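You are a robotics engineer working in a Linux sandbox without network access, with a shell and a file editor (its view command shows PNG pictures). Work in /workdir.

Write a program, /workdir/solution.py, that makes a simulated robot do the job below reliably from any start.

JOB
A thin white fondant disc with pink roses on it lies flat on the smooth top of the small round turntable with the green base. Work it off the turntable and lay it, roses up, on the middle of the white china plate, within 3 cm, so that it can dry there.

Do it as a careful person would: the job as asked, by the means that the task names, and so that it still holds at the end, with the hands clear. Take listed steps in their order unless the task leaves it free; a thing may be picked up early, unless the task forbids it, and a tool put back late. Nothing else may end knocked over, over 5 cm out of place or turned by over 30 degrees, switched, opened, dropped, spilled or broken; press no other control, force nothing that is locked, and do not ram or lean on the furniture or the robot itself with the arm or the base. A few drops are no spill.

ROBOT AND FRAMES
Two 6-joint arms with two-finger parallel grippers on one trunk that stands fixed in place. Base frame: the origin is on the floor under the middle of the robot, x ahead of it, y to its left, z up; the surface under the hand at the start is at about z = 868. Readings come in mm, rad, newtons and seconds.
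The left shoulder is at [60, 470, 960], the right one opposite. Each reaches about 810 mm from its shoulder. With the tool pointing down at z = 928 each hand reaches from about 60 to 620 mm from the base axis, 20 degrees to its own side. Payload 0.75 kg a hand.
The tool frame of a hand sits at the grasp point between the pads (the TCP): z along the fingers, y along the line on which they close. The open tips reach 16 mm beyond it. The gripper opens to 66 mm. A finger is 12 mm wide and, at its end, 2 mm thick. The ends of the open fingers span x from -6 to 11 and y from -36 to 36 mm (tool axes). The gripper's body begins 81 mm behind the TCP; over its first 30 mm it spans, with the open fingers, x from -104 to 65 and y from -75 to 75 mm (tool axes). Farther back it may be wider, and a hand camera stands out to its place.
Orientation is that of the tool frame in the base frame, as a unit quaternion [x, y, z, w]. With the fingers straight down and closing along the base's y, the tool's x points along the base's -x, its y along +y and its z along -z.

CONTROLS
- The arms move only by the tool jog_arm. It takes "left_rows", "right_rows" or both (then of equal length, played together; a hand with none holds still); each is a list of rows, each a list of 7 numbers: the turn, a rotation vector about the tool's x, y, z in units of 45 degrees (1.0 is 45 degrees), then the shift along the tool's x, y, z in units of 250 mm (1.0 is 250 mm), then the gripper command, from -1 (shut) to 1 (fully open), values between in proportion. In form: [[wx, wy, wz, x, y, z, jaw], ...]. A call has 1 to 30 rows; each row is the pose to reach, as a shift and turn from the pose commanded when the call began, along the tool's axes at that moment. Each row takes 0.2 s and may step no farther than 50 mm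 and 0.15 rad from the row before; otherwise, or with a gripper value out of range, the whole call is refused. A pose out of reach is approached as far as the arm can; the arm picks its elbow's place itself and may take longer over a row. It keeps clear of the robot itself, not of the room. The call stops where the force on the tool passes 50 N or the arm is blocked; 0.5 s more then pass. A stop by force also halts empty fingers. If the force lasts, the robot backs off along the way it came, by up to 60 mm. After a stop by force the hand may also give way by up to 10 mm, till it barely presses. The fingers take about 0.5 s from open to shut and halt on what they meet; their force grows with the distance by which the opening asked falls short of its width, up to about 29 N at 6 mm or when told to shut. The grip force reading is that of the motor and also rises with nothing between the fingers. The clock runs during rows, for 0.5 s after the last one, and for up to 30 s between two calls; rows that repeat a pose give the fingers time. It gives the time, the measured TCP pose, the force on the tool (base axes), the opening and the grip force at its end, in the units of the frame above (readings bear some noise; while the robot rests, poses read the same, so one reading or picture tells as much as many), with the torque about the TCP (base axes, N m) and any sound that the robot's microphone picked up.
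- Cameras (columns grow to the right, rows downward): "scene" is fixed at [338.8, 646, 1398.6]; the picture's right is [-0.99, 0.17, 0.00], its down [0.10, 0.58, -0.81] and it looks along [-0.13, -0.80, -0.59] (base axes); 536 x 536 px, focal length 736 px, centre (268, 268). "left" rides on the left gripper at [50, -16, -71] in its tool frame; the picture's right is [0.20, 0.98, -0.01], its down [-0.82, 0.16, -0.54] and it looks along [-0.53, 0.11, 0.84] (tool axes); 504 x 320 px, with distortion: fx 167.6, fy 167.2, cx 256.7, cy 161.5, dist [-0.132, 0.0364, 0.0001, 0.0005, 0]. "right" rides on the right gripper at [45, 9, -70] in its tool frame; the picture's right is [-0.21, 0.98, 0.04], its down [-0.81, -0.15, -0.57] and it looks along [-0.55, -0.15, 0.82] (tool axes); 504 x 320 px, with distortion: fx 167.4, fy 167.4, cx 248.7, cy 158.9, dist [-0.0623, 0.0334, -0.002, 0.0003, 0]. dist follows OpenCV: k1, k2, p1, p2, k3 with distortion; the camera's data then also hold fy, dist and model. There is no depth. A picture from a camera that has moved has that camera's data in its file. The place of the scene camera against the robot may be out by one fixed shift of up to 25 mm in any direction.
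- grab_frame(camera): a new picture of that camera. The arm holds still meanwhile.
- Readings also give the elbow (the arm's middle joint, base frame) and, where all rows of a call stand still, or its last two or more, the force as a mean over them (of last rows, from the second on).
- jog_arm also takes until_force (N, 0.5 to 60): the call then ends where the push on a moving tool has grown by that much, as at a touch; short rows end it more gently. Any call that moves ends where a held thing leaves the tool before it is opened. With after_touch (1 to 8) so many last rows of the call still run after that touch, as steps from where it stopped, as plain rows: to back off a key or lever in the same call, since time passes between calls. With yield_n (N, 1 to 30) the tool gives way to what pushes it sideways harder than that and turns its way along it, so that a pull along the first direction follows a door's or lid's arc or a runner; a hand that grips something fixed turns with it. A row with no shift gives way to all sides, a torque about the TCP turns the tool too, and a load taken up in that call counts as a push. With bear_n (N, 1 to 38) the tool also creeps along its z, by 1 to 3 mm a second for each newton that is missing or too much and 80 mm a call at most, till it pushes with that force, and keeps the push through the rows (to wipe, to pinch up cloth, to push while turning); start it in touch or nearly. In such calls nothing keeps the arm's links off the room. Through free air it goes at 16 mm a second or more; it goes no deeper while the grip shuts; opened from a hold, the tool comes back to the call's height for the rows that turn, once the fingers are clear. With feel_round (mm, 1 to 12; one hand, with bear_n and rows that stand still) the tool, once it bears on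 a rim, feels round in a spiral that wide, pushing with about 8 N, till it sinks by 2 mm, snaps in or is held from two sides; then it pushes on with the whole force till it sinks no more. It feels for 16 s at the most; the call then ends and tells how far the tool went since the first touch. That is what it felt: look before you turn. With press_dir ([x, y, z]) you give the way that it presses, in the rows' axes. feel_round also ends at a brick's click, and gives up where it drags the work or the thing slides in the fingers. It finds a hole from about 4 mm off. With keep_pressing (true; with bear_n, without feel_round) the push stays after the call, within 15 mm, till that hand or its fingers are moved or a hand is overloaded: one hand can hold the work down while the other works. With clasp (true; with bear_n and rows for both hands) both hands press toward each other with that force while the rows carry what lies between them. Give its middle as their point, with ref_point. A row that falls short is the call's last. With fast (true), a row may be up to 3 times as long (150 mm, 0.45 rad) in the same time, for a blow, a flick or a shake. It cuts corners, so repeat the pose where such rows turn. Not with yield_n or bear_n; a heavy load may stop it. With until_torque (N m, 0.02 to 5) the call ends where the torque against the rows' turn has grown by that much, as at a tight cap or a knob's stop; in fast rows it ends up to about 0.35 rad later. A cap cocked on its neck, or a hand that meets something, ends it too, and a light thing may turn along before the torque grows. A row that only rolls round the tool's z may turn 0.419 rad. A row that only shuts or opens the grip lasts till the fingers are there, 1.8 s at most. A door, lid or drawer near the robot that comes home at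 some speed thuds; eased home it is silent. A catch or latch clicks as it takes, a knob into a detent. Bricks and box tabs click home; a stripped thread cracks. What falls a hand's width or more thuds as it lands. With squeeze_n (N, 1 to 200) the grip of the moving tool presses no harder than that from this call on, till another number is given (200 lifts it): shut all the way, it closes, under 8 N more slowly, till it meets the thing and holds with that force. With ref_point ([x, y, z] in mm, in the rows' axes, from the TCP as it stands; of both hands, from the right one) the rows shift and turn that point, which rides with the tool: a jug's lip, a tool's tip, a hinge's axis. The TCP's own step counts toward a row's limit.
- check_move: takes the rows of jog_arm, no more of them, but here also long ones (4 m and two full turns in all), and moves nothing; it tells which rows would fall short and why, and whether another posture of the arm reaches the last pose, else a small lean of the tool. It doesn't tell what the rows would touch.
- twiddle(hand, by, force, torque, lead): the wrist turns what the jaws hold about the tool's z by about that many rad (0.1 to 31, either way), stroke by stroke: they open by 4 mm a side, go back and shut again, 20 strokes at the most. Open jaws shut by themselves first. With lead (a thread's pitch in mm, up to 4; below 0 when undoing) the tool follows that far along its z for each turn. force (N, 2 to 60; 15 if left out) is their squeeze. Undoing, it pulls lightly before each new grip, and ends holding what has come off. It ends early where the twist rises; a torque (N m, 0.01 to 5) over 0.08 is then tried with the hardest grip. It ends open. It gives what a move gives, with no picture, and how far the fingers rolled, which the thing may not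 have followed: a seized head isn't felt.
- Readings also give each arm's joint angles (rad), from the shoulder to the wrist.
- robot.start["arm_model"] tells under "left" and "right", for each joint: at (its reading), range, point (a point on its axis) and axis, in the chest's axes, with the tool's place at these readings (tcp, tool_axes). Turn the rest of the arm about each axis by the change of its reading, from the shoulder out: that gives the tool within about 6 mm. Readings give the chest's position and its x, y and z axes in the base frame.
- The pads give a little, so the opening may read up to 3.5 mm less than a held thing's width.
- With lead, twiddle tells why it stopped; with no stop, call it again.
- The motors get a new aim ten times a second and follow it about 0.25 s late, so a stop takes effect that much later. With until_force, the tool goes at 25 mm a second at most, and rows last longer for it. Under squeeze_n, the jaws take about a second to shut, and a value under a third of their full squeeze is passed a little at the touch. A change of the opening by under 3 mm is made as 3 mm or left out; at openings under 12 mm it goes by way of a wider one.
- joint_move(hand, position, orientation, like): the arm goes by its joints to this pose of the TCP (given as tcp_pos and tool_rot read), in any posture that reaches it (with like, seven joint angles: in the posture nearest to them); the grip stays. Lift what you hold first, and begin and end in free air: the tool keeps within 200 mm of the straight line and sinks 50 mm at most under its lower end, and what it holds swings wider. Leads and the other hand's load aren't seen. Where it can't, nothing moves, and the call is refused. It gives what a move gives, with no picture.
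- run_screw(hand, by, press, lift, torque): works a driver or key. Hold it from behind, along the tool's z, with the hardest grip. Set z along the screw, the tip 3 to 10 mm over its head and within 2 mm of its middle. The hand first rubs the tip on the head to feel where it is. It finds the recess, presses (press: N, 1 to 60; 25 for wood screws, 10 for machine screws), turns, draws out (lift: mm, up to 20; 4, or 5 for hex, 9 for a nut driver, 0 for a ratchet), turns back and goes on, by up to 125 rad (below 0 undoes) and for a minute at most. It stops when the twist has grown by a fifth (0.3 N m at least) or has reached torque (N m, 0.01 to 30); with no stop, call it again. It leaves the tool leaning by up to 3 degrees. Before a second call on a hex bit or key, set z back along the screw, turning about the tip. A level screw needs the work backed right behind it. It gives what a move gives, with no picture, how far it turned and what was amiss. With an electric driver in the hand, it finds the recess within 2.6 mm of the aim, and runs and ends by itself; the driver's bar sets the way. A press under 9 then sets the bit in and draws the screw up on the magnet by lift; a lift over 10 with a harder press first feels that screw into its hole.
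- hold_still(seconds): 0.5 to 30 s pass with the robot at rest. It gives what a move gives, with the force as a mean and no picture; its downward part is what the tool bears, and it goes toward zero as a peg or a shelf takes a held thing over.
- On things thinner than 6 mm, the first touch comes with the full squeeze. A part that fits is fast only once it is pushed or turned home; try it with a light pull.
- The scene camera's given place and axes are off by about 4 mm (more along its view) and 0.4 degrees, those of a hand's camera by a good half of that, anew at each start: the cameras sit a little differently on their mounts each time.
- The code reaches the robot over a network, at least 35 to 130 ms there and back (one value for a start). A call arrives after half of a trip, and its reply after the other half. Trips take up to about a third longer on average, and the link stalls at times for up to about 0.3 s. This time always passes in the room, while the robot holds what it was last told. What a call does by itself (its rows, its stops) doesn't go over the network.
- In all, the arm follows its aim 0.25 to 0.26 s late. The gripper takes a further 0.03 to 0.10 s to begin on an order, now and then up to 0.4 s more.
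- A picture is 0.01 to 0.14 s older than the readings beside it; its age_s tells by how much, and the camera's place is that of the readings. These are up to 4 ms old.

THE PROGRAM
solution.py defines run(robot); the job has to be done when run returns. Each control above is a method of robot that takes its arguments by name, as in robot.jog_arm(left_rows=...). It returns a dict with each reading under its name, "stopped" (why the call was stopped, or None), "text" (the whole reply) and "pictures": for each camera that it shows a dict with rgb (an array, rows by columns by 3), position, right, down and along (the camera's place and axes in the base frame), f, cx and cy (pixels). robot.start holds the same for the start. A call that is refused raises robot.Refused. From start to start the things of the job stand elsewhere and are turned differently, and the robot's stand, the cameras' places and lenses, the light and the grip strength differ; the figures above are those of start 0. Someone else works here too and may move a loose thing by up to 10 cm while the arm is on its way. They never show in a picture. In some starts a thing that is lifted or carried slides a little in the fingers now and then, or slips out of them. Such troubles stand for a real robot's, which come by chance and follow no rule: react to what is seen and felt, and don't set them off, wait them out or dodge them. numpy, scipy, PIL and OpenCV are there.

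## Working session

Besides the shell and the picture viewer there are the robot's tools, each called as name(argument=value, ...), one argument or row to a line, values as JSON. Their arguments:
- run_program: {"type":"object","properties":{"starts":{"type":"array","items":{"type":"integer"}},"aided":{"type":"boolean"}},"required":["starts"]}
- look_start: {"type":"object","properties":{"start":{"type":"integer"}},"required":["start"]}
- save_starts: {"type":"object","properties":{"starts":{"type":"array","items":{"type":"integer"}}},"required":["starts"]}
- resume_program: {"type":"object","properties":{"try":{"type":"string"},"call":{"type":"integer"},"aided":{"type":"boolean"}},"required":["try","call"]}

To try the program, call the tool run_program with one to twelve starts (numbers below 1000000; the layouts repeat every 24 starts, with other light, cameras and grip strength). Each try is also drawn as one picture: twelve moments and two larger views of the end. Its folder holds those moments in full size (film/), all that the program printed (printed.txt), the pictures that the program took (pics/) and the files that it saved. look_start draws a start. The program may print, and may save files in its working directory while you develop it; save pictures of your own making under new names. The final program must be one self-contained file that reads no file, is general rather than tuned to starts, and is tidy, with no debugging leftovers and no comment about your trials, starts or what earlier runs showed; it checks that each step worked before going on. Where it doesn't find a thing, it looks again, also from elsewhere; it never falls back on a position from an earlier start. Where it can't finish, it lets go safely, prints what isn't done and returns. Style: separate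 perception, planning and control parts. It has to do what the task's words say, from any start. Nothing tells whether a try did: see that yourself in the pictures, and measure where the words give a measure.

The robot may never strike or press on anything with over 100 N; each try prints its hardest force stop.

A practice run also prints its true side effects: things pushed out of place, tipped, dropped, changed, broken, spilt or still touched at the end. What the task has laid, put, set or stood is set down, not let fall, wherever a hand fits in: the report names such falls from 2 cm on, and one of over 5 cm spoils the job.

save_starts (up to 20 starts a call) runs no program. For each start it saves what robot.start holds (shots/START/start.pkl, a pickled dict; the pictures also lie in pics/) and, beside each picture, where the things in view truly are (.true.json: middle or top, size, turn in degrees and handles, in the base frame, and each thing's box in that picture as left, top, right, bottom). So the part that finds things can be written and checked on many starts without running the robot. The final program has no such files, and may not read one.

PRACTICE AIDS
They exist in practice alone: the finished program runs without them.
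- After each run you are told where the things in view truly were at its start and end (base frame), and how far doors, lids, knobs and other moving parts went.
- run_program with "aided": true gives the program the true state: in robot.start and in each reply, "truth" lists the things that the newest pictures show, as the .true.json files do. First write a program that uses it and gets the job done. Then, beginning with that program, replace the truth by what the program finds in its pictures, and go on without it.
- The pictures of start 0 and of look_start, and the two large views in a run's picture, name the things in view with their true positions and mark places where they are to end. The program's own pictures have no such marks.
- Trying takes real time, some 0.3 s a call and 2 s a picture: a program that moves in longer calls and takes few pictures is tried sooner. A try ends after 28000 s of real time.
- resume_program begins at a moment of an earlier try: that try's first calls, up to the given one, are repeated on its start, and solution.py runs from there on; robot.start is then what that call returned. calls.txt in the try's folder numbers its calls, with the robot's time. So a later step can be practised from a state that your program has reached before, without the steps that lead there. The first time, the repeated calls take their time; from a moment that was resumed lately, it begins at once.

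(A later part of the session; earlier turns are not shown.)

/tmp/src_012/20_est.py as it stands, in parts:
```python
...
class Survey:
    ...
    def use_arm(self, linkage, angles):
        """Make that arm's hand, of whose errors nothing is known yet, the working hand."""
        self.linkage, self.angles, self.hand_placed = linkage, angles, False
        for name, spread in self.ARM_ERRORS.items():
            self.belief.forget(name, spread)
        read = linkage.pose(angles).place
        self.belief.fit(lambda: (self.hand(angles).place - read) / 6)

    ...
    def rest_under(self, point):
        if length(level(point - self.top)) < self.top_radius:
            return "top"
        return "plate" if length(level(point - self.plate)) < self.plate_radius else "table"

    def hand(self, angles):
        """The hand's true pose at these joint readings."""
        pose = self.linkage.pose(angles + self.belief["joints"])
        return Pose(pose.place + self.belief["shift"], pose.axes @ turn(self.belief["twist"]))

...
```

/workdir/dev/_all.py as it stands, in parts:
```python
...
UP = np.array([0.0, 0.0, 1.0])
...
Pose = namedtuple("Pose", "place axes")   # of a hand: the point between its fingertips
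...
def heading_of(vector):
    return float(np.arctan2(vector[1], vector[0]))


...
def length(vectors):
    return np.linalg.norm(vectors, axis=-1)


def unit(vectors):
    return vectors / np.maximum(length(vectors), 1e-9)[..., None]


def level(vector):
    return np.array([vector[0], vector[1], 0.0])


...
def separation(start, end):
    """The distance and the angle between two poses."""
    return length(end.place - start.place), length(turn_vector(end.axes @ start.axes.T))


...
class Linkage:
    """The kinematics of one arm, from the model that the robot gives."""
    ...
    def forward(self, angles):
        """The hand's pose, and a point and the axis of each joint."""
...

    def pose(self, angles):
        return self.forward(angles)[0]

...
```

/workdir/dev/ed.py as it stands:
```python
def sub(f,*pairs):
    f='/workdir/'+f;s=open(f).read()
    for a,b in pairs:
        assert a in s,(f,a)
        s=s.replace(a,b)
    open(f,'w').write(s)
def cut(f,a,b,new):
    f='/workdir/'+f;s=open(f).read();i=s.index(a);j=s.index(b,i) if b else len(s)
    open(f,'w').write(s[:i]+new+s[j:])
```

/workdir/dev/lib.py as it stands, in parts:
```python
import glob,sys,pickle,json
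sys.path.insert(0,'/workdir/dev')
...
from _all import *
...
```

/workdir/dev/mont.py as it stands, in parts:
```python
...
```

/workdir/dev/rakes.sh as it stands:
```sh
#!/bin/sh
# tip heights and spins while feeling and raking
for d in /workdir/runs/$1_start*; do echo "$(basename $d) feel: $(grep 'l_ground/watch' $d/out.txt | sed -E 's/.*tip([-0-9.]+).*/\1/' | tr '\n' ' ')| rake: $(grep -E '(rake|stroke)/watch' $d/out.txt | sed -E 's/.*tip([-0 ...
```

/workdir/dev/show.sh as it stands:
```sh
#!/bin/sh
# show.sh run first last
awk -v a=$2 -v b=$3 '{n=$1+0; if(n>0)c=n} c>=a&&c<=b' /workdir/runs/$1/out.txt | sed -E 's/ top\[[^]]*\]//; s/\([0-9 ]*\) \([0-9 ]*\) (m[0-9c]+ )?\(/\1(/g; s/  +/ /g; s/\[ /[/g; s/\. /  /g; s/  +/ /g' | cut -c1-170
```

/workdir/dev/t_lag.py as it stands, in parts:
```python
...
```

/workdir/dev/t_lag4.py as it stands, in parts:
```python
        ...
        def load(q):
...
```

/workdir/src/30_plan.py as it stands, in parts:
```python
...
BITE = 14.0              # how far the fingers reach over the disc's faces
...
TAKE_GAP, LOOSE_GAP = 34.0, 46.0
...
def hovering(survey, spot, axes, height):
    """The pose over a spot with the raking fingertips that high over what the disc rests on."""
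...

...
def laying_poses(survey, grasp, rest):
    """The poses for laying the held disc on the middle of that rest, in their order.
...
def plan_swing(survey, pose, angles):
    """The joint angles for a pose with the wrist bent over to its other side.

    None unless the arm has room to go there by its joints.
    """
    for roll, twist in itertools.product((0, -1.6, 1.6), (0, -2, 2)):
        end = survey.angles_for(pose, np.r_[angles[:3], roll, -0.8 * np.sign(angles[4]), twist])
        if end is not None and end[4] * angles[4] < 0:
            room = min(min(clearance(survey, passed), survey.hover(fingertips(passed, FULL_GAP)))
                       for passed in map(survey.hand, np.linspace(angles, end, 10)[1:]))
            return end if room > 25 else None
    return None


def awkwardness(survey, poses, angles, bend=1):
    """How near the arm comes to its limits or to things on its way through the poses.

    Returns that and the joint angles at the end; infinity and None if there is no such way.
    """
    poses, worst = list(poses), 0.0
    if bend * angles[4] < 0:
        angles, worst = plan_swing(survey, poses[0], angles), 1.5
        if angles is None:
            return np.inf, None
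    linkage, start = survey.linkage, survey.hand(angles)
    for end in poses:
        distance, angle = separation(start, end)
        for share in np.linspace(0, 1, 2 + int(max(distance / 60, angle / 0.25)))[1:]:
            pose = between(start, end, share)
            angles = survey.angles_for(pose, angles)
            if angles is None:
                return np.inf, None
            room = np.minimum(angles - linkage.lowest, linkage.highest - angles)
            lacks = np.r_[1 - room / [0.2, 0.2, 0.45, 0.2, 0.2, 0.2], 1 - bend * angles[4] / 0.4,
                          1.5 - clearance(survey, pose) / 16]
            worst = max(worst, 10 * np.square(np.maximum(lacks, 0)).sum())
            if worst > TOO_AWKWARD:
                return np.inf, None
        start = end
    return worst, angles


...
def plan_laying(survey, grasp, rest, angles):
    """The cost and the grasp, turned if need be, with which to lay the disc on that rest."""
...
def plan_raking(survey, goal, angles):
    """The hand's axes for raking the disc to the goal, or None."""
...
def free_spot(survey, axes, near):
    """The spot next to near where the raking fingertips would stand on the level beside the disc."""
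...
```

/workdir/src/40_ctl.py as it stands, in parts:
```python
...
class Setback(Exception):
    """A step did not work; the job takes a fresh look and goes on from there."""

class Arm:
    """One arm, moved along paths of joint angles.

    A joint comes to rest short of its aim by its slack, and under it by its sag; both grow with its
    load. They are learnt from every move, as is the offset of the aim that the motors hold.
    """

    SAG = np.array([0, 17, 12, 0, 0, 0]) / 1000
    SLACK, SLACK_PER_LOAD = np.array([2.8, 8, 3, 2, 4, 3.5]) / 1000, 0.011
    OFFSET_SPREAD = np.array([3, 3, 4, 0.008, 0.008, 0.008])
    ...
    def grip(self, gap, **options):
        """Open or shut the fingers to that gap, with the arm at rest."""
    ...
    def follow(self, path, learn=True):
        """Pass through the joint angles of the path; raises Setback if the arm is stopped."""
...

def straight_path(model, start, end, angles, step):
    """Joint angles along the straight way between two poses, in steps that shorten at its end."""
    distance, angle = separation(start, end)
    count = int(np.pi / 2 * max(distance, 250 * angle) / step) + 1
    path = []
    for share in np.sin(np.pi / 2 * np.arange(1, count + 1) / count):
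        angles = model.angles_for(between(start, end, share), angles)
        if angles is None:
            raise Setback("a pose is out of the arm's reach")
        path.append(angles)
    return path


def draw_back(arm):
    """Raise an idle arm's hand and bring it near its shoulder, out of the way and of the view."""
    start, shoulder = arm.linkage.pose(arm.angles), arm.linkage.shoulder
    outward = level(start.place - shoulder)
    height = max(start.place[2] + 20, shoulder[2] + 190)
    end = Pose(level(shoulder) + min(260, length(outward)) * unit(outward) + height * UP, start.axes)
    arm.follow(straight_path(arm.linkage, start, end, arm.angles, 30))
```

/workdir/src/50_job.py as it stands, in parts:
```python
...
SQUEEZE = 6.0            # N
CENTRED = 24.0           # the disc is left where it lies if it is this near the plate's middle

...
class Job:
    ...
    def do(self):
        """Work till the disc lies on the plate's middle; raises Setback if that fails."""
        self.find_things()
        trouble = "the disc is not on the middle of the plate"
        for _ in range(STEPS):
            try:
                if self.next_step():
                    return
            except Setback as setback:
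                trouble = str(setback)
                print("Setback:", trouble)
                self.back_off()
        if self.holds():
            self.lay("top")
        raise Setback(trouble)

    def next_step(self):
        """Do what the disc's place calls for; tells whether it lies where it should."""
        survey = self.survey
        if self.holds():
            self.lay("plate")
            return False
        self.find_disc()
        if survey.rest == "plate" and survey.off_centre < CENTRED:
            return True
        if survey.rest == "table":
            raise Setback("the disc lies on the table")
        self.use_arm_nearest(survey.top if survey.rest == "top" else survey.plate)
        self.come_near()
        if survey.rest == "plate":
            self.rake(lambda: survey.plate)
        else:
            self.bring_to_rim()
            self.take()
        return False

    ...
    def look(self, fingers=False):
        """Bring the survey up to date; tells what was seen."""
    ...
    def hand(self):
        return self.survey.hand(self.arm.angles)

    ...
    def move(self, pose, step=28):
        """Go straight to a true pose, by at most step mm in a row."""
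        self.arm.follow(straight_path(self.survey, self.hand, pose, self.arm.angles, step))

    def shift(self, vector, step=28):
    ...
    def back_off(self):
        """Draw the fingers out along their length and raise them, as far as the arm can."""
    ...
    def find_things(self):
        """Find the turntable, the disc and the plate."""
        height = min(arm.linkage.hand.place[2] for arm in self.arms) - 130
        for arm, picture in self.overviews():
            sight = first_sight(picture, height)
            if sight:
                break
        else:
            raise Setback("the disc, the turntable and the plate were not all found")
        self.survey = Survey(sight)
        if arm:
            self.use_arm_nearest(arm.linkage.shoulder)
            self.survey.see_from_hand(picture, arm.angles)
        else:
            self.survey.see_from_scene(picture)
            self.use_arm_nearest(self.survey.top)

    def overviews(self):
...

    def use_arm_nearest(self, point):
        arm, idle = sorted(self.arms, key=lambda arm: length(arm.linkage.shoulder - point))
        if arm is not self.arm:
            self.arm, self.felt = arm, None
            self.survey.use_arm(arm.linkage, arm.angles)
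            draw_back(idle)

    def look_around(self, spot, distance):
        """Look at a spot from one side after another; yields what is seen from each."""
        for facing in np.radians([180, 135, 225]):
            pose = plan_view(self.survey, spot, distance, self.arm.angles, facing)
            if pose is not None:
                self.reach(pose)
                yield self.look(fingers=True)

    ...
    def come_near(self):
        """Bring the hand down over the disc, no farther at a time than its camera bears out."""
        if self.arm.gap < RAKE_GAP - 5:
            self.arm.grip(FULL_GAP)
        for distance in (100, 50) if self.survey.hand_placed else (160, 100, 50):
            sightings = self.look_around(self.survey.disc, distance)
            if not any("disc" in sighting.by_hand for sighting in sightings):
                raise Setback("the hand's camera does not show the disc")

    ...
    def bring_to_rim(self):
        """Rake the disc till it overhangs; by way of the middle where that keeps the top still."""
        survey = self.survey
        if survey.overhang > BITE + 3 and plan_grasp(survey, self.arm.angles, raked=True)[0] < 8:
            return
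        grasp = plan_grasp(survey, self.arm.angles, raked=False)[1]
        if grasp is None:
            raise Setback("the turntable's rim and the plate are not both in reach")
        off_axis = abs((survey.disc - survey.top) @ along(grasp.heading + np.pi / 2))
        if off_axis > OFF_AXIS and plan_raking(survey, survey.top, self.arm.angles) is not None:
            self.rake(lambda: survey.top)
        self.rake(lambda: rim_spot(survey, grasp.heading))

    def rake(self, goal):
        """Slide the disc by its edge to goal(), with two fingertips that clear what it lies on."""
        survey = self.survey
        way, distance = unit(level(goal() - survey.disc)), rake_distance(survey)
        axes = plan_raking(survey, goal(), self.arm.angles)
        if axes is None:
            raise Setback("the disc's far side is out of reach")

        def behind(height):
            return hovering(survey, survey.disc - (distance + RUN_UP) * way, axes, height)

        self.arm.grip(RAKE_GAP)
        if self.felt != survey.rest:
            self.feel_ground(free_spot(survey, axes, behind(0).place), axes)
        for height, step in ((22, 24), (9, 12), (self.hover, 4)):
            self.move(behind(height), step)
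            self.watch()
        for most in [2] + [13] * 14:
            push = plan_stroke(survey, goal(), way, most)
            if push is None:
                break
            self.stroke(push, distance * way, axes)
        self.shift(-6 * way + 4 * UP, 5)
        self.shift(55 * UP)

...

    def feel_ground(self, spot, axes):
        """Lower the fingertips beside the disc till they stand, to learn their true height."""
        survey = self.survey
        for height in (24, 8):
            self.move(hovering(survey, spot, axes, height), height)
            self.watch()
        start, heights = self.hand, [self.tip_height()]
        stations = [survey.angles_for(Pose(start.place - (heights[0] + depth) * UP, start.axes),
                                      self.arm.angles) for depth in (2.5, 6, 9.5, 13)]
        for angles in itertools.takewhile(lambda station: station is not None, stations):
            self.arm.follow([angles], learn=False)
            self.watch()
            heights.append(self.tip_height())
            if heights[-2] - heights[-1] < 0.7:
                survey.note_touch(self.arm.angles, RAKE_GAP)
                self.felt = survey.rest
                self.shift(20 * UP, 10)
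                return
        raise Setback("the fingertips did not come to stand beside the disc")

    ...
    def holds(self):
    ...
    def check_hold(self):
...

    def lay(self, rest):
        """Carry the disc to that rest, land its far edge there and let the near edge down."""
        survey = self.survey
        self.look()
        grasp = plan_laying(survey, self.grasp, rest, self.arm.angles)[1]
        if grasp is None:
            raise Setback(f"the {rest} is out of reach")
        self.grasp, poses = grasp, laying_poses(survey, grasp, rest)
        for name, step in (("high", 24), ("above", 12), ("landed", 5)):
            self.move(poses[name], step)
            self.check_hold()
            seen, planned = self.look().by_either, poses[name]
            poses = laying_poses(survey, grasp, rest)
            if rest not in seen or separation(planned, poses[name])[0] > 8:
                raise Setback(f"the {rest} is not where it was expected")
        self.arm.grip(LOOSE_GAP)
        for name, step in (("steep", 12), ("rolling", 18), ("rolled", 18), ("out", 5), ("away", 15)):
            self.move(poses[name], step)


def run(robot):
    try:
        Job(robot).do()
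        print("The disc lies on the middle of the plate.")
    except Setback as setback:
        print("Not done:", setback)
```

```bash
cd /workdir/dev && ./rakes.sh 014; ./show.sh 014_start16 0 62 | grep -v " move " | cut -c1-150; ./show.sh 014_start18 28 141 | grep -v " look " | cut -c1-100
```

```text
014_start16 feel: 21.5 7.5 -0.3 -0.4 | rake: 20.8(-4) 8.2(-4) 0.8(-4) 2.9(-4) 2.8(-4) 3.1(-4) 1.6(-4) 19.2(-4) 11.2(-4) 0.6(-4) 0.1(-8) 0.7(-16) 2.3(-16) 0.6(-16) 1.2(-16) 1.4(-17) 
014_start18 feel: 25.7 7.9 4.0 3.5 | rake: 20.7(0) 9.1(0) 2.0(0) 1.4(0) 1.2(0) 25.3(0) 9.9(0) 1.5(0) 1.5(0) 1.6(-0) 27.0(-0) 9.8(-0) 0.8(-0) 0.2(-0) 0.7(-0) 0.2(-0) 0.4(-0) 0.0(-0) 0.4(-0) 0.2(-0) 
014_start20 feel: 23.6 10.3 0.4 0.3 | rake: 24.4(2) 9.3(2) 1.7(2) 2.1(2) 2.1(3) 2.0(3) 1.9(3) 2.4(4) 
014_start21 feel: 24.4 9.1 0.3 0.3 | rake: 21.5(4) 9.0(4) 0.6(4) 0.4(2) 1.4(2) 1.8(2) 1.2(2) 1.9(2) 2.0(2) 1.1(2) 1.3(2) 1.6(2) 
014_start22 feel: 22.7 9.7 1.5 1.2 | rake: 20.7(0) 10.8(0) 2.1(0) 3.9(0) 4.7(-0) 4.7(-0) 22.9(-0) 7.5(-0) 1.0(-0) 0.6(1) 0.3(3) 0.5(5) 0.3(6) 1.2(7) 0.8(7) 
014_start23 feel: 24.8 24.8 8.2 -0.5 -0.0 | rake: 21.2(0) 15.5(0) 2.2(0) -0.3(-0) -0.0(-0) 1.0(-0) 1.5(-0) 0.9(-0) 1.2(-0) 1.5(-0) 0.5(-0) 
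014_start8 feel: 22.0 9.0 -0.3 -0.1 | rake: 21.3(-0) 9.8(-0) 0.6(-0) 1.3(-0) 3.1(-0) 2.6(-0) 22.6(-0) 9.7(-0) 0.6(-0) 1.3(0) 1.6(0) 2.0(0) 2.1(-0) 1.5(-0) 1.1(0) 1.8(-0) 
014_start9 feel: 23.6 23.7 8.8 0.4 0.1 | rake: 20.4(3) 7.0(3) 1.7(3) 2.5(3) 1.3(3) 1.1(3) 0.2(3) 1.4(3) 2.4(3) 
 3 look find_disc t top d [18 32.2] oh-13.2 tip104.8 corr [-1 -6.4 -16.5] | m5 (71 39 0) | (0 49 73) TRUE d[19 34 8.] tilt 0 spin -0.0
 6 look r>/look_around dpt top d [18.3 33.3] oh-11.6 tip159.7 corr [-1.9 -3.1 -4.2] | m5 (71 39 0) | m5 (21 57 71) TRUE d[19 34 8.] tilt 0 spin -0.0
 9 look r>/look_around dpt top d [18.4 33.7] oh-11.3 tip107.8 corr [0.2 0.1 0.8] | m5 (70 39 0) | m10 (19 51 72) TRUE d[19 34 8.] tilt 0 spin -0.0
 12 look r>/look_around dpt top d [18.5 34.1] oh-11.0 tip60.6 corr [0.2 0.1 0.6] | m5 (70 35 0) | m10 (16 45 62) TRUE d[19 34 8.] tilt 0 spin -0.0
 plan_grasp {'raked': False} (0.84, (7, 27, -1, 1))
 plan_raking {} (array([-4.7, -8.6, -2.1]), array([1 , 1.8, -9.8]))
 plan_raking {} (array([-4.7, -8.6, -2.1]), array([1 , 1.8, -9.8]))
 13 grip 30.0 -> 30.0 0.1
 16 look l_ground/watch pt top d [18.6 33.9] oh-11.1 tip21.5 corr [-0.4 -0.1 0.3] | m5 (72 35 0) | (21 35 74) TRUE d[19 34 8.] tilt 0 spin -0.0
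 19 look l_ground/watch pt top d [18.6 33.8] oh-11.3 tip7.5 corr [0 0 0.4] | m5 (72 31 0) | (24 30 69) TRUE d[19 34 8.] tilt 0 spin -0.0
 22 look l_ground/watch pt top d [18.6 33.7] oh-11.4 tip-0.3 corr [-0.2 -0.1 0.5] | m5 (72 28 0) | (22 26 66) TRUE d[20 33 8.] tilt 0 spin -2.7
 25 look l_ground/watch pt top d [18.5 33.5] oh-11.7 tip-0.4 corr [-0.3 -0.5 0 ] | m5 (72 28 0) | (20 28 66) TRUE d[21 33 8.] tilt 0 spin -3.8
 29 look rake/watch dpt top d [20.4 33 ] oh-11.4 tip20.8 corr [-1.6 0.1 0 ] | (70 29 0) | m9 (14 30 12) TRUE d[21 33 8.] tilt 0 spin -4.0
 32 look rake/watch dpt top d [20.4 33.1] oh-11.3 tip8.2 corr [-0.2 0.1 -0.2] | m3 (70 27 0) | m9 (15 23 12) TRUE d[21 33 8.] tilt 0 spin -4.0
 35 look rake/watch dpt top d [20.4 33 ] oh-11.4 tip0.8 corr [0.2 0 -0.1] | m4 (40 25 0) | m9 (18 20 8) TRUE d[21 33 8.] tilt 0 spin -4.0
 38 look stroke/watch dpt top d [19.7 29.8] oh-14.4 tip2.9 corr [0.2 0.1 -0 ] | m3 (40 27 0) | m10 (18 21 15) TRUE d[20 29 8.] tilt 0 spin -4.0
 41 look stroke/watch dpt top d [11.5 20.1] oh-27.0 tip2.8 corr [0.3 0.4 -0.2] | m4 (40 28 0) | m10 (18 20 32) TRUE d[12 20 8.] tilt 0 spin -4.0
 44 look stroke/watch dpt top d [5.7 7.1] oh-41.1 tip3.1 corr [0.4 -0.2 0.2] | m4 (40 29 0) | m10 (16 20 37) TRUE d[6 6 8.] tilt 0 spin -4.0
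 47 look stroke/watch dpt top d [-0.6 -1.1] oh-49.0 tip1.6 corr [0.2 0.1 -0.2] | m5 (40 29 0) | m10 (18 20 48) TRUE d[0 -2 8.] tilt 0 spin -4.0
 plan_raking {} (array([-9.7, -1.1, -2.1]), array([2.1, 0.2, -9.8]))
 50 grip 30.0 -> 30.0 0.1
 53 look rake/watch dt top d [-0.7 -0.9] oh-49.1 tip19.2 corr [0.6 0 0.5] | m5 (40 29 0) | m8 (0 29 53) TRUE d[0 -2 8.] tilt 0 spin -4.0
 56 look rake/watch dt top d [-0.8 -0.8] oh-49.1 tip11.2 corr [-0.3 -0.3 0.2] | m3 (40 29 0) | m8 (0 26 50) TRUE d[0 -2 8.] tilt 0 spin -4.0
 59 look rake/watch dt top d [-0.8 -0.8] oh-49.1 tip0.6 corr [0.1 -0.3 0 ] | m3 (40 27 0) | m8 (0 23 41) TRUE d[0 -2 8.] tilt 0 spin -4.0
 62 look stroke/watch dt top d [-4.8 -1.6] oh-45.2 tip0.1 corr [0.8 -0 -0.4] | m3 (40 27 0) | m10 (0 25 46) TRUE d[-5 -2 8.] tilt 0 spin -8.3
 30 move ng_to_rim/rake [78.9 -6.2 3.1] err [0 0.2 0 ] gap 30.1
 33 move rake/stroke [67.8 -6.1 3.1] err [0.4 -0.4 0 ] gap 30.1
 36 move rake/stroke [56.1 -6.2 3.1] err [-0.6 0.3 -0.1] gap 30.1
Setback: the disc did not go along with the fingertips
 39 move back_off/shift [45.5 -5.3 31.1] err [1.1 -0.5 -0.1] gap 30.1
 40 move back_off/shift [46.7 -5.8 65 ] err [-0.4 1 -0.8] gap 30.1
 43 move k_around/reach [9.8 -4 104.5] err [-0.7 0.2 1.1] gap 30.1
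 46 move k_around/reach [41.5 -4.1 58 ] err [0 -0.3 0.7] gap 30.1
 plan_grasp {'raked': False} (0.83, (0, 27, -1, 1))
 plan_raking {} (array([-9.4, 0.4, -3.4]), array([3.4, -0.1, -9.4]))
 49 grip 30.0 -> 30.1 0.1
 50 move ng_to_rim/rake [77.4 -5.9 23.6] err [-1 0.5 0.5] gap 30.1
 53 move ng_to_rim/rake [77.5 -5.8 10.6] err [0 1.2 0.1] gap 30.1
 56 move ng_to_rim/rake [77.5 -5.7 2.4] err [-0.9 0.3 0.3] gap 30.1
 59 move rake/stroke [66.4 -5.5 2.4] err [0.1 0.8 0.6] gap 30.1
 62 move rake/stroke [55 -5 2.4] err [0.5 0.6 0.8] gap 30.1
Setback: the disc did not go along with the fingertips
 65 move back_off/shift [45.8 -4 31.5] err [0.3 -0.6 -0.2] gap 30.1
 66 move back_off/shift [46.1 -4.6 65 ] err [-0.6 0.9 -0.8] gap 30.1
 69 move k_around/reach [5.4 -3.2 104.4] err [-0.1 0.8 -0.3] gap 30.1
 72 move k_around/reach [37.2 -3.4 58 ] err [-0.3 0.1 0 ] gap 30.1
 plan_grasp {'raked': False} (0.79, (0, 27, -1, 1))
 plan_raking {} (array([-9.4, 0.3, -3.4]), array([3.4, -0.1, -9.4]))
 75 grip 30.0 -> 30.1 0.0
 76 move ng_to_rim/rake [73.3 -4.9 23.6] err [0.4 -0.3 2.6] gap 30.1
 79 move ng_to_rim/rake [73.4 -4.7 10.6] err [-0.6 0.1 -0.3] gap 30.1
 82 move ng_to_rim/rake [73.3 -4.6 1.7] err [-0.3 1 0.2] gap 30.1
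 85 move rake/stroke [62.2 -4.5 1.7] err [-0.3 0.9 0.1] gap 30.1
 88 move rake/stroke [44.7 -3.8 1.7] err [0.8 -0.6 0.7] gap 30.1
 91 move rake/stroke [28.6 -3.4 1.7] err [0 0.4 0.3] gap 30.1
 94 move rake/stroke [11.6 -2.8 1.7] err [1.3 0.7 0.7] gap 30.1
 97 move rake/stroke [-3.4 -2.3 1.7] err [-1.5 -0.4 -0.2] gap 30.1
100 move rake/stroke [-21.4 -1.7 1.7] err [0.3 -0.7 0.2] gap 30.1
103 move rake/stroke [-31 -1.4 1.7] err [-0.4 -0.3 -0 ] gap 30.1
106 move rake/shift [-24.7 -1.8 5.8] err [0.7 0.2 -0.5] gap 30.1
107 move rake/shift [-24 -1.7 60.3] err [0.2 0.8 0.5] gap 30.1
 plan_grasp {'raked': True} (0.68, (-1, 27, -1, 1))
110 move take/reach [-100.4 1.6 96.8] err [-0.4 -0.6 -2.4] gap 30.1
111 grip 34.0 -> 34.0 0.1
114 move take [-111.6 1.6 46.8] err [-0.2 -0.6 -0.3] gap 34.0
117 move take [-111.7 1.5 7.8] err [0.4 -0.8 -0.5] gap 34.0
120 move take [-85.8 1.1 1.8] err [-0.3 0.1 -0.2] gap 34.0
123 move take [-85 0.9 29 ] err [-0.3 -0.1 -0.1] gap 34.0
124 grip 0 -> 4.1 6.4
125 move take [-85 0.9 47 ] err [-0.1 -0.4 -0.4] gap 4.1
 plan_laying {} (0.68, (44, 52, -1, 1))
128 move lay [30 248.9 55.7] err [-1.1 0.7 -2.7] gap 4.1
131 move lay [30.1 249.3 8.4] err [-0.6 0 -1.6] gap 4.1
134 move lay [30.1 249.5 -7.6] err [0.6 -0.1 -0.3] gap 4.1
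137 grip 46.0 -> 46.1 0.0
Setback: a pose is out of the arm's reach
138 move back_off/shift [13.3 233 8 ] err [-0.3 -0.9 -0.1] gap 46.1
139 move back_off/shift [13 232.1 65 ] err [0.2 0.6 -0.3] gap 46.1
The disc lies on the middle of the plate.
END top [425 -139.5 1043.3] R85.0 plate [463.6 118.2 1010.9] R102.6 disc [465.7 120.1 1001.1] r34.7 
```

```bash
cd /workdir/dev && ./show.sh 014_start18 8 38 | cut -c1-150;  ./show.sh 014_start18 125 141 | cut -c1-150; ./show.sh 014_start16 59 75 | cut -c1-150;  python3 t_lag.py 014_start18 10 25 | cut -c1-170; python3 t_lag.py 014_start18 128 139 | cut -c1-170; python3 - <<'EOF'
from lib import *
L=pickle.load(open('/workdir/runs/014_start18/log.pkl','rb'))
print(L[134][2]['right_joint angles'],L[137][2]['right_joint angles'],L[0][2]['arm_model']['right']['range'])
EOF
```

```text
 9 look r>/look_around dpt top d [28.4 -5 ] oh-22.6 tip57.4 corr [0.8 -0.1 0.1] | m5 (49 35 0) | m8 (17 48 70) TRUE d[34 -6 9.] tilt 0 spin 0.0
 plan_grasp {'raked': False} (1.53, (0, 27, -1, 1))
 plan_raking {} (array([-9.4, 0.5, -3.4]), array([3.4, -0.2, -9.4]))
 10 grip 30.0 -> 30.1 0.2
 11 move ke/feel_ground [71.1 -4.9 25.6] err [-1.2 -0.7 0.7] gap 30.1
 13 look l_ground/watch dt top d [33.8 -4.8] oh-17.4 tip25.7 corr [-0.8 0.5 1.1] | m3 (48 22 0) | m9 (0 31 17) TRUE d[34 -6 9.] tilt 0 spin 0.0
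 14 move ke/feel_ground [70.7 -4.9 9.6] err [-1 -0.4 -0.5] gap 30.1
 16 look l_ground/watch dt top d [33.6 -4.8] oh-17.6 tip7.9 corr [0.1 -0.3 0.4] | (49 20 0) | m10 (0 23 18) TRUE d[34 -6 9.] tilt 0 spin 0.0
 19 look l_ground/watch dt top d [33.5 -4.9] oh-17.7 tip4.0 corr [-0.2 0.7 0.4] | (47 20 0) | m10 (0 22 18) TRUE d[34 -6 9.] tilt 0 spin -1.0
 22 look l_ground/watch dt top d [33.5 -4.5] oh-17.7 tip3.5 corr [-0.7 -1 0.5] | (49 20 0) | m10 (0 26 18) TRUE d[34 -5 9.] tilt 0 spin 0.5
 23 move l_ground/shift [70.1 -6.3 22.1] err [-1 0.3 -0.7] gap 30.1
 24 move ng_to_rim/rake [78.9 -6.5 23.6] err [-0.5 0.2 -0.3] gap 30.1
 26 look rake/watch dt top d [32.6 -4.1] oh-16.8 tip20.7 corr [-0.6 0.4 -1 ] | m4 (49 20 0) | m8 (0 29 14) TRUE d[34 -5 9.] tilt 0 spin 0.6
 27 move ng_to_rim/rake [79 -6.4 10.6] err [0.1 0.2 -0.4] gap 30.1
 29 look rake/watch dt top d [32.5 -4 ] oh-16.9 tip9.1 corr [-0.2 -0.1 0.5] | mc (48 18 0) | m8 (0 25 15) TRUE d[34 -5 9.] tilt 0 spin 0.6
 30 move ng_to_rim/rake [78.9 -6.2 3.1] err [0 0.2 0 ] gap 30.1
 32 look rake/watch dt top d [32.4 -3.9] oh-17.0 tip2.0 corr [-0 -0.1 0.5] | (49 17 0) | m8 (0 19 14) TRUE d[34 -5 9.] tilt 0 spin 0.6
 33 move rake/stroke [67.8 -6.1 3.1] err [0.4 -0.4 0 ] gap 30.1
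 35 look stroke/watch dt top d [31.8 -3.7] oh-17.5 tip1.4 corr [0.4 0.2 -0 ] | (48 20 0) | m10 (0 24 18) TRUE d[34 -5 9.] tilt 0 spin 0.6
 36 move rake/stroke [56.1 -6.2 3.1] err [-0.6 0.3 -0.1] gap 30.1
 38 look stroke/watch dt top d [31.3 -3.6] oh-18.0 tip1.2 corr [0.2 -0.1 -0.2] | (47 23 0) | m9 (0 26 29) TRUE d[34 -5 9.] tilt 0 spin 0.6
Setback: the disc did not go along with the fingertips
125 move take [-85 0.9 47 ] err [-0.1 -0.4 -0.4] gap 4.1
127 look lay t top d [-71.5 0.7] oh21.4 tip30.7 corr [0.1 0.7 -1.6] | (49 24 0) | (0 18 38) TRUE d[-68 1 41.] tilt 26 spin -0.9
 plan_laying {} (0.68, (44, 52, -1, 1))
128 move lay [30 248.9 55.7] err [-1.1 0.7 -2.7] gap 4.1
130 look lay p top d [-71.5 0.7] oh21.4 tip41.8 corr [-7.9 -9.1 1.3] | (43 26 0) | (27 0 0) TRUE d[35 264 46.] tilt 37 spin -0.9
131 move lay [30.1 249.3 8.4] err [-0.6 0 -1.6] gap 4.1
133 look lay p top d [-71.6 0.7] oh21.4 tip-5.0 corr [-1.5 -0.8 0.8] | (41 26 0) | (22 0 0) TRUE d[43 273 -3.] tilt 37 spin -0.9
134 move lay [30.1 249.5 -7.6] err [0.6 -0.1 -0.3] gap 4.1
136 look lay p top d [-71.6 0.7] oh21.4 tip-19.8 corr [-0.2 0 0.8] | (44 26 0) | (18 0 0) TRUE d[45 274 -17.] tilt 37 spin -0.9
137 grip 46.0 -> 46.1 0.0
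Setback: a pose is out of the arm's reach
138 move back_off/shift [13.3 233 8 ] err [-0.3 -0.9 -0.1] gap 46.1
139 move back_off/shift [13 232.1 65 ] err [0.2 0.6 -0.3] gap 46.1
141 look find_disc dp plate d [40.7 259.6] oh212.5 tip96.2 corr [1.3 1.6 -1.3] | m10 (46 38 0) | m8 (26 0 0) TRUE d[43 271 -41.] tilt 0 spin -0.9
The disc lies on the middle of the plate.
END top [425 -139.5 1043.3] R85.0 plate [463.6 118.2 1010.9] R102.6 disc [465.7 120.1 1001.1] r34.7 mount [0 4.9 1.1] calls 142
 59 look rake/watch dt top d [-0.8 -0.8] oh-49.1 tip0.6 corr [0.1 -0.3 0 ] | m3 (40 27 0) | m8 (0 23 41) TRUE d[0 -2 8.] tilt 0 spin -4.0
 60 move rake/stroke [30.9 2.4 2.5] err [-0.8 -0.2 -1 ] gap 30.0
 62 look stroke/watch dt top d [-4.8 -1.6] oh-45.2 tip0.1 corr [0.8 -0 -0.4] | m3 (40 27 0) | m10 (0 25 46) TRUE d[-5 -2 8.] tilt 0 spin -8.3
 63 move rake/stroke [16 0.7 2.5] err [0.2 0.2 -0.9] gap 30.0
 65 look stroke/watch dt top d [-18.3 -3.1] oh-31.7 tip0.7 corr [0.9 -0.1 0.1] | m3 (40 28 0) | m10 (0 26 41) TRUE d[-18 -4 8.] tilt 0 spin -16.7
 66 move rake/stroke [2.4 -0.7 2.5] err [0.4 -0.7 0.4] gap 30.0
 68 look stroke/watch dpt top d [-32.8 -5.6] oh-16.9 tip2.3 corr [0 -0.4 0.4] | m3 (40 28 0) | m10 (7 35 38) TRUE d[-33 -6 8.] tilt 0 spin -16.7
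 69 move rake/stroke [-12.2 -2.3 2.5] err [-0.6 0.5 -0.5] gap 30.0
 71 look stroke/watch dt top d [-48.3 -5.7] oh-1.6 tip0.6 corr [0.1 -0 -0.4] | m3 (40 22 0) | m10 (0 37 35) TRUE d[-48 -6 8.] tilt 0 spin -16.7
 72 move rake/stroke [-27.4 -4 2.5] err [0.3 -0.4 -0.2] gap 30.0
 74 look stroke/watch dt top d [-62.6 -8.5] oh13.0 tip1.2 corr [0.1 -0.4 -0 ] | m3 (40 21 0) | m10 (0 33 33) TRUE d[-63 -9 8.] tilt 0 spin -16.8
 75 move rake/stroke [-36 -4.9 2.5] err [-0.4 0.3 -0 ] gap 30.0
 10 dq [  0.4  -1.8   3.0  -1.7  -2.4   4.3] lag [ -2.2  26.8  -3.7   8.8  -0.1   0.2] Jz [ -4.7  -3.2  -0.3] tau [  0.5  -2.3  -2.5]
 11 dq [-38.5 176.3 -143.1 -96.8 -143.4   7.2] lag [ -0.2  -7.4   3.6  10.9   6.2  -2.4] Jz [ -5.4  -3.5  -0.6] tau [  2.0   5.6   4.8]
 14 dq [ -1.3 -13.8  84.3   0.3 -67.8  13.4] lag [  0.5  35.1 -10.8   4.5   9.1  -4.3] Jz [ -5.4  -3.5  -0.6] tau [ -1.6  -6.5  -5.3]
 17 dq [ -2.1 -19.0  47.1   0.4 -39.3   5.1] lag [ -1.4  22.1  -9.3  11.5   4.2  -7.8] Jz [ -5.4  -3.6  -0.6] tau [ -2.7  -6.5  -4.5]
 20 dq [  2.6  -1.6   7.6  -4.6 -13.1   2.7] lag [ -4.3 -18.8 -16.8   7.3   3.9  -8.2] Jz [ -5.4  -3.6  -0.6] tau [ -6.5  -5.2  -1.4]
 23 dq [  2.1  19.3 -97.7   0.8  83.6 -21.5] lag [ -2.7  -1.8  -4.0   4.3   7.8   2.0] Jz [ -5.4  -3.5  -0.6] tau [  2.5   5.9   4.4]
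 24 dq [-12.9  47.1 -86.7   4.1  43.8 -15.4] lag [  1.3  -7.3   5.6   4.2  -0.8   4.2] Jz [ -5.5  -3.5  -0.6] tau [  2.5   5.9   4.7]
128 dq [-275.3 660.9 -1128.4 839.5 -385.6 -1358.3] lag [  6.0  -4.5   6.0  -8.4   1.6   9.8] Jz [ -6.9  -4.6  -1.6] tau [  2.5   5.7   4.4]
131 dq [ -7.1  35.6  97.2 -30.2 -130.0  48.8] lag [  3.5  -4.8  -8.4   1.6  10.0  -2.4] Jz [ -7.0  -4.7  -1.6] tau [ -2.6  -1.3  -0.0]
134 dq [ -2.7  10.6  32.6 -17.3 -39.8  19.9] lag [  3.4  -2.4 -13.8  -1.0  13.1  -4.2] Jz [ -7.0  -4.7  -1.6] tau [ -3.3  -2.7  -0.9]
137 dq [ -0.4  -1.1  13.1  -0.9 -12.1   2.2] lag [  2.9  -3.5  -0.7  -1.9   1.0  -2.0] Jz [ -7.0  -4.7  -1.6] tau [ -1.4   0.6   1.1]
138 dq [ 13.7 -113.1 138.0 -33.7 -19.9  42.1] lag [  0.6  35.6  -1.0 -12.0   3.5  11.2] Jz [ -6.8  -4.7  -1.5] tau [  0.8  -3.9  -2.9]
139 dq [  0.5  24.4 -234.9  77.7 201.6 -112.4] lag [  1.2   0.0  -4.8  -7.4   7.8   3.9] Jz [ -6.8  -4.6  -1.6] tau [  2.1   5.6   4.3]
[1.038, 0.679, 0.0, 0.895, -0.354, 0.667, -1.15] [1.038, 0.679, 0.0, 0.904, -0.354, 0.66, -1.15] [[-3.05433, 3.05433], [-1.81514, 1.22173], [0.0, 0.0], [0.03491, 3.10669], [-3.05433, 3.05433], [-1.8326, 2.19911], [-3.05433, 3.05433]]
```

```bash
cd /workdir/dev && python3 - <<'EOF'
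from lib import *
L=pickle.load(open('/workdir/runs/014_start18/log.pkl','rb'))
lk=Linkage(L[0][2],'right')
for e in (0.035,0.1,0.2,0.3,0.4,0.5,0.6,0.7,0.8,0.9,1.0):
    p,P,H=lk.forward(np.array([1,0.6,e,0,0.6,0]));print(e,length(P[4]-P[1]))
EOF
for r in /workdir/runs/01[234]_*; do echo $(basename $r) $(grep -h -E "plan_laying|plan_grasp" $r/out.txt | tail -2 | sed -E 's/.*\} //' | tr '\n' ' '); done
```

```text
0.035 603.9828918928353
0.1 605.243218956149
0.2 605.9338377134445
0.3 605.1100771552229
0.4 602.7739968262046
0.5 598.9314373507675
0.6 593.5920058803898
0.7 586.7690521594011
0.8 578.4796352734111
0.9 568.7444811704463
1.0 557.5879310709805
012_start0 (0.31, (0, 27, -1, 1)) (0.31, (30, 52, -1, 1))
012_start10 (0.1, (22, 27, 1, 1)) (0.1, (22, 52, 1, 1))
012_start3 (2.44, (49, 27, 1, -1)) (1.0, (49, 52, 1, -1))
012_start4 (1.53, (-1, 27, -1, 1)) (1.46, (44, 45, -1, 1))
012_start5 (1.4, (0, 27, -1, 1)) (1.4, (45, 45, -1, 1))
012_start6 (0.23, (-7, 27, -1, 1)) (0.14, (8, 52, -1, 1))
012_start7 (0.11, (1, 27, -1, 1)) (0.11, (16, 52, -1, 1))
012_start8 (0.38, (12, 27, 1, 1)) (0.07, (12, 52, 1, 1))
013_start11 (1.34, (15, 27, -1, 1)) (1.31, (45, 52, -1, 1))
013_start13 (0.17, (-1, 27, -1, 1)) (0.17, (14, 52, -1, 1))
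013_start14 (0.03, (-13, 27, -1, 1)) (0.03, (2, 52, -1, 1))
013_start16 (0.0, (1, 27, -1, 1)) (0.0, (1, 52, -1, 1))
013_start17 (0.13, (6, 27, -1, 1)) (0.13, (21, 52, -1, 1))
013_start4 (1.4, (0, 27, -1, 1)) (1.41, (45, 45, -1, 1))
013_start5 (1.22, (14, 27, -1, 1)) (1.22, (44, 45, -1, 1))
013_start9 (0.98, (-3, 27, -1, 1)) (0.65, (42, 52, -1, 1))
014_start16 (0.41, (7, 27, -1, 1)) (0.41, (37, 52, -1, 1))
014_start18 (0.68, (-1, 27, -1, 1)) (0.68, (44, 52, -1, 1))
014_start20 (0.75, (-22, 27, -1, 1)) (0.43, (23, 52, -1, 1))
014_start21 (0.04, (14, 27, -1, 1)) (0.04, (14, 52, -1, 1))
014_start22 (0.16, (7, 27, -1, 1)) (0.16, (22, 52, -1, 1))
014_start23 (0.08, (0, 27, -1, 1)) (0.08, (15, 52, -1, 1))
014_start8 (0.28, (14, 27, 1, 1)) (0.33, (14, 52, 1, 1))
014_start9 (0.68, (6, 27, -1, 1)) (0.72, (36, 52, -1, 1))
```

```bash
cd /workdir/dev && cat t_plan.py && sed -n 1,60p ../src/50_job.py | head -5
```

```text
from lib import *
import time
from multiprocessing import Pool
class R: pass
def one(a):
    st,k=a
    r=R();r.start=pickle.load(open(f'/workdir/shots/{st}/start.pkl','rb'));T=things(st)
    arms=[Arm(r,s) for s in('left','right')];pic=Picture(r.start['pictures']['scene'])
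    sight=first_sight(pic,min(a.linkage.hand.place[2] for a in arms)-130)
    if sight is None: return (st,'none')
    arm=sorted(arms,key=lambda a:length(a.linkage.shoulder-sight[1][0]))[k]
    sv=Survey(sight);sv.see_from_scene(pic);sv.use_arm(arm.linkage,arm.angles)
    true=np.array(T['pink rose topper']['centre'])+2.2*UP;e=true-sv.disc;f=(true[2]-pic.place[2])/(sv.disc[2]-pic.place[2])
    d=sv.disc
    for n in('top','plate'): sv.belief[n][:3]=true+(sv.belief[n][:3]-d)*f;sv.belief[n][3]*=f
    sv.belief['disc'][:2]=true[:2];sv.belief['disc_radius'][:]*=f
    t=time.process_time();q=arm.angles;o=[]
    for d in(100,50):
        p=plan_view(sv,sv.disc,d,q)
        if p is None: return (st,arm.side,'noview')
        c,q=awkwardness(sv,[p],q);o.append('%.1f/%d'%(c,np.degrees(np.arccos(-p.axes[2,2]))))
    c,g=plan_grasp(sv,q,False)
    if g is None: return (st,arm.side,'nograsp','%.1fs'%(time.process_time()-t))
    goal=rim_spot(sv,g.heading);ax=plan_raking(sv,heading_of(goal-sv.disc),goal,q)
    c1,q1=awkwardness(sv,taking_poses(sv,g,goal).values(),q,g.bend);c2,g2=plan_laying(sv,g,'plate',q1)
    D=lambda x:round(np.degrees(x))
    return (st,arm.side,'e',e[2].round(),*o,'cost%.1f take%.1f lay%.1f'%(c,c1,c2),'h',D(g.heading),D(g.pitch),g.flip,g.bend,'|',D(g2.heading),D(g2.pitch),'lean',ax is not None and D(np.arccos(-ax[2,2])),q1,'clr',round(min(clearance(sv,p) for p in taking_poses(sv,g,goal).values())),round(min(clearance(sv,p) for p in laying_poses(sv,g2,'plate').values())),'%.1fs'%(time.process_time()-t))
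if __name__=='__main__':
    jobs=[tuple(map(int,a.split(':'))) for a in sys.argv[1:]] or [(s,0) for s in range(24)]
    for x in Pool(2).imap(one,jobs): print(*x)
# ---------------------------------------------------------------------------
# The job
# ---------------------------------------------------------------------------

STEPS = 20
```

```bash
cd /workdir/dev && export OMP_NUM_THREADS=1 && python3 - <<'EOF'
from ed import *
sub('src/30_plan.py',('[0.2, 0.2, 0.45, 0.2, 0.2, 0.2]','[0.2, 0.2, 0.8, 0.2, 0.2, 0.2]'))
sub('src/40_ctl.py',('''class Arm:
''','''class OutOfReach(Setback):
    """The working arm cannot do a step; the other one may."""


class Arm:
'''))
cut('src/40_ctl.py','def draw_back',None,'''def draw_back(arm):
    """Raise an idle arm's hand and bring it near its shoulder, out of the way and of the view."""
    linkage, start = arm.linkage, arm.linkage.pose(arm.angles)
    outward = level(linkage.hand.place - linkage.shoulder)
    height = max(linkage.hand.place[2] + 20, linkage.shoulder[2] + 190)
    place = level(linkage.shoulder) + min(260, length(outward)) * unit(outward) + height * UP
    for axes in (linkage.hand.axes, start.axes):
        with contextlib.suppress(Setback):
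            arm.follow(straight_path(linkage, Pose(place, axes), arm.angles, 30))
            return


''')
sub('src/40_ctl.py',('''def straight_path(model, start, end, angles, step):
    """Joint angles along the straight way between two poses, in steps that shorten at its end."""
''','''def straight_path(model, end, angles, step):
    """Joint angles along the straight way to a pose, in steps that shorten at its end.

    model, a Linkage or a Survey, tells which pose goes with which angles.
    """
    start = model.pose(angles)
'''))
sub('src/20_est.py',('    def hand(self, angles):','    def pose(self, angles):'),('self.hand(angles)','self.pose(angles)'))
sub('src/30_plan.py',('survey.hand,','survey.pose,'),('survey.hand(','survey.pose('))
sub('src/50_job.py',('self.survey.hand(self.arm.angles)','self.survey.pose(self.arm.angles)'),
('straight_path(self.survey, self.hand, pose,','straight_path(self.survey, pose,'),
('CENTRED = 24.0','CENTRED = 26.0'),
('''                self.back_off()
        if self.holds():
            self.lay("top")
        raise Setback(trouble)
''','''                self.back_off()
                if isinstance(setback, OutOfReach):
                    self.let_go()
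                    self.use_arm(self.other(self.arm))
        self.let_go()
        raise Setback(trouble)
'''),
('''        self.use_arm_nearest(survey.top if survey.rest == "top" else survey.plate)
''',''),
('''            self.use_arm_nearest(arm.linkage.shoulder)
''','''            self.use_arm(arm)
'''),
('''            self.use_arm_nearest(self.survey.top)
''','''            top = self.survey.top
            self.use_arm(min(self.arms, key=lambda arm: length(arm.linkage.shoulder - top)))
'''),
('''raise Setback("the hand's camera does not show the disc")''','''raise OutOfReach("the hand's camera gets no view of the disc")'''),
('''raise Setback("the turntable's rim and''','''raise OutOfReach("the turntable's rim and'''),
('''raise Setback("the disc's far side''','''raise OutOfReach("the disc's far side'''),
('''self.feel_ground(free_spot(survey, axes, behind(0).place), axes)''','''self.feel_ground(behind(0).place, axes)'''),
('''def feel_ground(self, spot, axes):''','''def feel_ground(self, near, axes):'''),
('''hovering(survey, spot, axes, height), height)''','''hovering(survey, free_spot(survey, axes, near), axes, height), height)'''),
)
cut('src/50_job.py','    def use_arm_nearest','    def look_around','''    def other(self, arm):
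        return self.arms[1 - self.arms.index(arm)]

    def use_arm(self, arm):
        self.arm, self.felt = arm, None
        self.survey.use_arm(arm.linkage, arm.angles)
        draw_back(self.other(arm))

''')
cut('src/50_job.py','    def lay(','\n\ndef run','''    def lay(self, rest):
        """Carry the disc to that rest, land its far edge there and let the near edge down."""
        survey = self.survey
        self.look()
        for name, step in (("high", 24), ("above", 12), ("landed", 5)):
            if name != "landed":
                grasp = plan_laying(survey, self.grasp, rest, self.arm.angles)[1]
            if grasp is None:
                raise OutOfReach(f"the {rest} is out of reach")
            planned = laying_poses(survey, grasp, rest)[name]
            self.move(planned, step)
            self.check_hold()
            seen = self.look().by_either
            poses = laying_poses(survey, grasp, rest)
            if rest not in seen or separation(planned, poses[name])[0] > 8:
                raise Setback(f"the {rest} is not where it was expected")
        self.arm.grip(LOOSE_GAP)
        for name, step in (("steep", 12), ("rolling", 18), ("rolled", 18), ("out", 5), ("away", 15)):
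            self.move(poses[name], step)

    def let_go(self):
        """Put a disc that is still held back on the turntable, or else down where the hand is."""
        with contextlib.suppress(Setback):
            if self.holds():
                self.lay("top")
        with contextlib.suppress(Setback):
            if self.holds():
                edge = self.hand.place + (2 * self.survey.disc_radius - BITE) * self.hand.axes[:, 2]
                self.shift((self.survey.height(self.survey.rest_under(edge)) + 2 - edge[2]) * UP, 5)
                self.arm.grip(LOOSE_GAP)
        self.back_off()
''')
sub('dev/t_plan.py',('plan_raking(sv,heading_of(goal-sv.disc),goal,q)','plan_raking(sv,goal,q)'))
EOF
grep -n "\.hand(" ../src/*.py *.py | grep -v _all; python3 t_plan.py
```

```text
replay.py:31:        print(i,k['camera'][0],''.join(sorted(s[0] for s in ok)),sv.rest,'d',(sv.disc-sv.top)[:2],d and t and np.array(d['centre'][:2])-t['centre'][:2],'e',d and sv.disc-d['centre']-2.2*UP,'tip%.1f'%(fingertips(sv.hand(arm.angles),arm.gap)[:,2].min()-sv.top[2]),*INFO)
t_est.py:26:        print(st,'%-6s %-5s'%(tag,cam),int(ok),'top',e,'R%.1f'%(sv.top_radius-T['icing turntable']['size'][0]*0.592),'disc',(sv.disc-d['centre']-e)[:2],'r%.3f'%(sv.disc_radius/(d['size'][0]/2*0.99)),'plate',sv.plate-pl-e,'R%.1f'%(sv.plate_radius-np.mean(p['size'][:2])/2),'dtip',sv.hand(q).place-lk.pose(q).place-e,*INFO);INFO.clear()
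t_est2.py:18:        print(st,'%-6s %-5s'%(tag,cam),int(ok),'top',e,'R%.1f'%(sv.top_radius-T['icing turntable']['size'][0]*0.592),'disc',(sv.disc-d['centre']-e)[:2],'r%.3f'%(sv.disc_radius/(d['size'][0]/2*0.99)),'plate',sv.plate-pl-e,'R%.1f'%(sv.plate_radius-np.mean(p['size'][:2])/2),'dtip',sv.hand(q).place-lk.pose(q).place-e,'%.2fs'%(time.time()-t))
0 right e -28.0 0.0/11 0.0/11 cost0.5 take0.0 lay0.3 h 0 27 -1 1 | 30 52 lean 12 [ 1.4  0.3  1.9 -1.2  1.2  0.5] clr 30 28 1.3s
1 right e -40.0 0.0/11 0.0/11 cost0.1 take0.0 lay0.0 h 7 27 -1 1 | 7 52 lean 12 [ 1.5 -0.   2.3 -1.3  1.1  0.6] clr 30 28 0.3s
2 right e 29.0 0.0/11 0.0/11 cost2.0 take0.0 lay0.9 h 0 27 -1 1 | 45 52 lean 12 [ 1.3  0.3  1.9 -1.3  1.1  0.6] clr 27 23 6.0s
3 right e 27.0 0.0/11 0.0/11 cost5.0 take1.5 lay1.3 h 49 27 1 -1 | 49 52 lean 12 [ 0.9  0.3  2.5  0.1 -0.7  1.5] clr 26 20 11.8s
4 right e -38.0 0.0/24 0.1/11 cost2.5 take0.0 lay1.9 h 14 27 -1 1 | 59 45 lean 20 [ 1.3  0.   1.9 -1.2  1.   0.1] clr 30 25 8.4s
5 right e -23.0 0.1/36 0.0/36 cost3.0 take0.0 lay2.3 h 14 27 -1 1 | 44 45 lean 36 [ 1.1  0.1  1.9 -1.4  0.7  0.2] clr 29 26 11.3s
6 right e -31.0 0.0/11 0.0/11 cost0.7 take0.0 lay0.2 h 0 27 -1 1 | 15 52 lean 12 [ 1.3  0.   2.  -1.2  1.2  0.3] clr 29 27 1.4s
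7 right e 23.0 0.0/11 0.0/11 cost0.6 take0.0 lay0.1 h 7 27 -1 1 | 22 52 lean 12 [ 1.3  0.1  2.3 -1.5  1.   0.6] clr 27 23 1.4s
8 left e -29.0 0.0/11 0.0/11 cost1.1 take0.0 lay0.1 h 21 27 1 1 | 6 52 lean 12 [ 1.1 -0.3  2.2 -1.2  1.3  0.3] clr 29 27 0.9s
9 right e -49.0 0.0/11 0.0/11 cost2.0 take0.0 lay1.3 h 7 27 -1 1 | 37 45 lean 12 [ 1.4  0.2  2.  -1.3  1.1  0.5] clr 30 26 9.4s
10 left e -38.0 0.0/11 0.0/11 cost1.2 take0.0 lay0.1 h 28 27 1 1 | 13 52 lean 12 [ 1.1 -0.4  2.2 -1.1  1.5  0.2] clr 30 28 0.7s
11 right e 30.0 0.0/11 0.0/11 cost2.0 take0.0 lay1.3 h 14 27 -1 1 | 44 45 lean 12 [ 1.1  0.5  1.9 -1.8  0.8  0.8] clr 27 23 10.2s
12 right e 53.0 0.0/11 0.0/11 cost2.8 take0.0 lay0.6 h -42 27 -1 1 | 18 52 lean 12 [ 1.3  0.9  1.1 -0.9  1.7  0.6] clr 24 23 3.8s
13 right e 27.0 0.0/11 0.0/11 cost0.5 take0.0 lay0.1 h -7 27 -1 1 | 8 52 lean 12 [ 1.2  0.5  2.1 -1.5  1.   0.9] clr 26 23 1.1s
14 right e -23.0 0.0/11 0.0/11 cost0.5 take0.1 lay0.0 h -21 27 -1 1 | -6 52 lean 12 [ 0.9 -0.3  2.3 -1.2  1.1  0.2] clr 29 26 0.4s
15 right e 12.0 0.0/11 0.0/11 cost1.9 take0.0 lay0.8 h -21 27 -1 1 | 39 52 lean 12 [ 1.3  0.7  1.6 -1.1  1.4  0.7] clr 24 24 8.2s
16 right e 17.0 0.0/11 0.0/11 cost1.0 take0.0 lay0.1 h -7 27 -1 1 | 8 52 lean 12 [ 1.4 -0.1  2.2 -1.2  1.2  0.5] clr 27 23 1.3s
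17 right e 13.0 0.0/11 0.0/11 cost0.7 take0.0 lay0.3 h 0 27 -1 1 | 30 52 lean 12 [ 1.4  0.3  1.8 -1.2  1.2  0.4] clr 27 24 2.0s
18 right e -62.0 0.2/11 0.0/11 cost3.9 take0.0 lay3.5 h 7 27 -1 1 | 52 45 lean 12 [ 1.3 -0.1  2.  -1.2  1.1  0.1] clr 31 20 25.3s
19 right e 32.0 0.0/11 0.0/11 cost0.1 take0.0 lay0.1 h 7 27 -1 1 | 7 52 lean 12 [ 1.4  0.2  2.2 -1.4  1.   0.6] clr 26 22 1.0s
20 right e 32.0 0.0/11 0.0/11 cost1.3 take0.1 lay0.5 h -21 27 -1 1 | 24 52 lean 12 [ 1.3  0.7  1.6 -1.2  1.3  0.7] clr 22 22 4.9s
21 right e 24.0 0.0/11 0.0/11 cost0.3 take0.0 lay0.1 h 7 27 -1 1 | 22 52 lean 12 [ 1.4  0.1  2.2 -1.4  1.1  0.6] clr 27 24 1.0s
22 right e 24.0 0.0/11 0.0/11 cost0.8 take0.0 lay0.3 h 7 27 -1 1 | 22 52 lean 12 [ 1.2  0.2  2.2 -1.5  0.9  0.7] clr 27 23 2.1s
23 right e -42.0 0.0/11 0.0/11 cost0.9 take0.0 lay0.2 h -7 27 -1 1 | 23 52 lean 12 [ 0.9  0.1  2.1 -1.5  0.8  0.4] clr 30 28 1.9s
```

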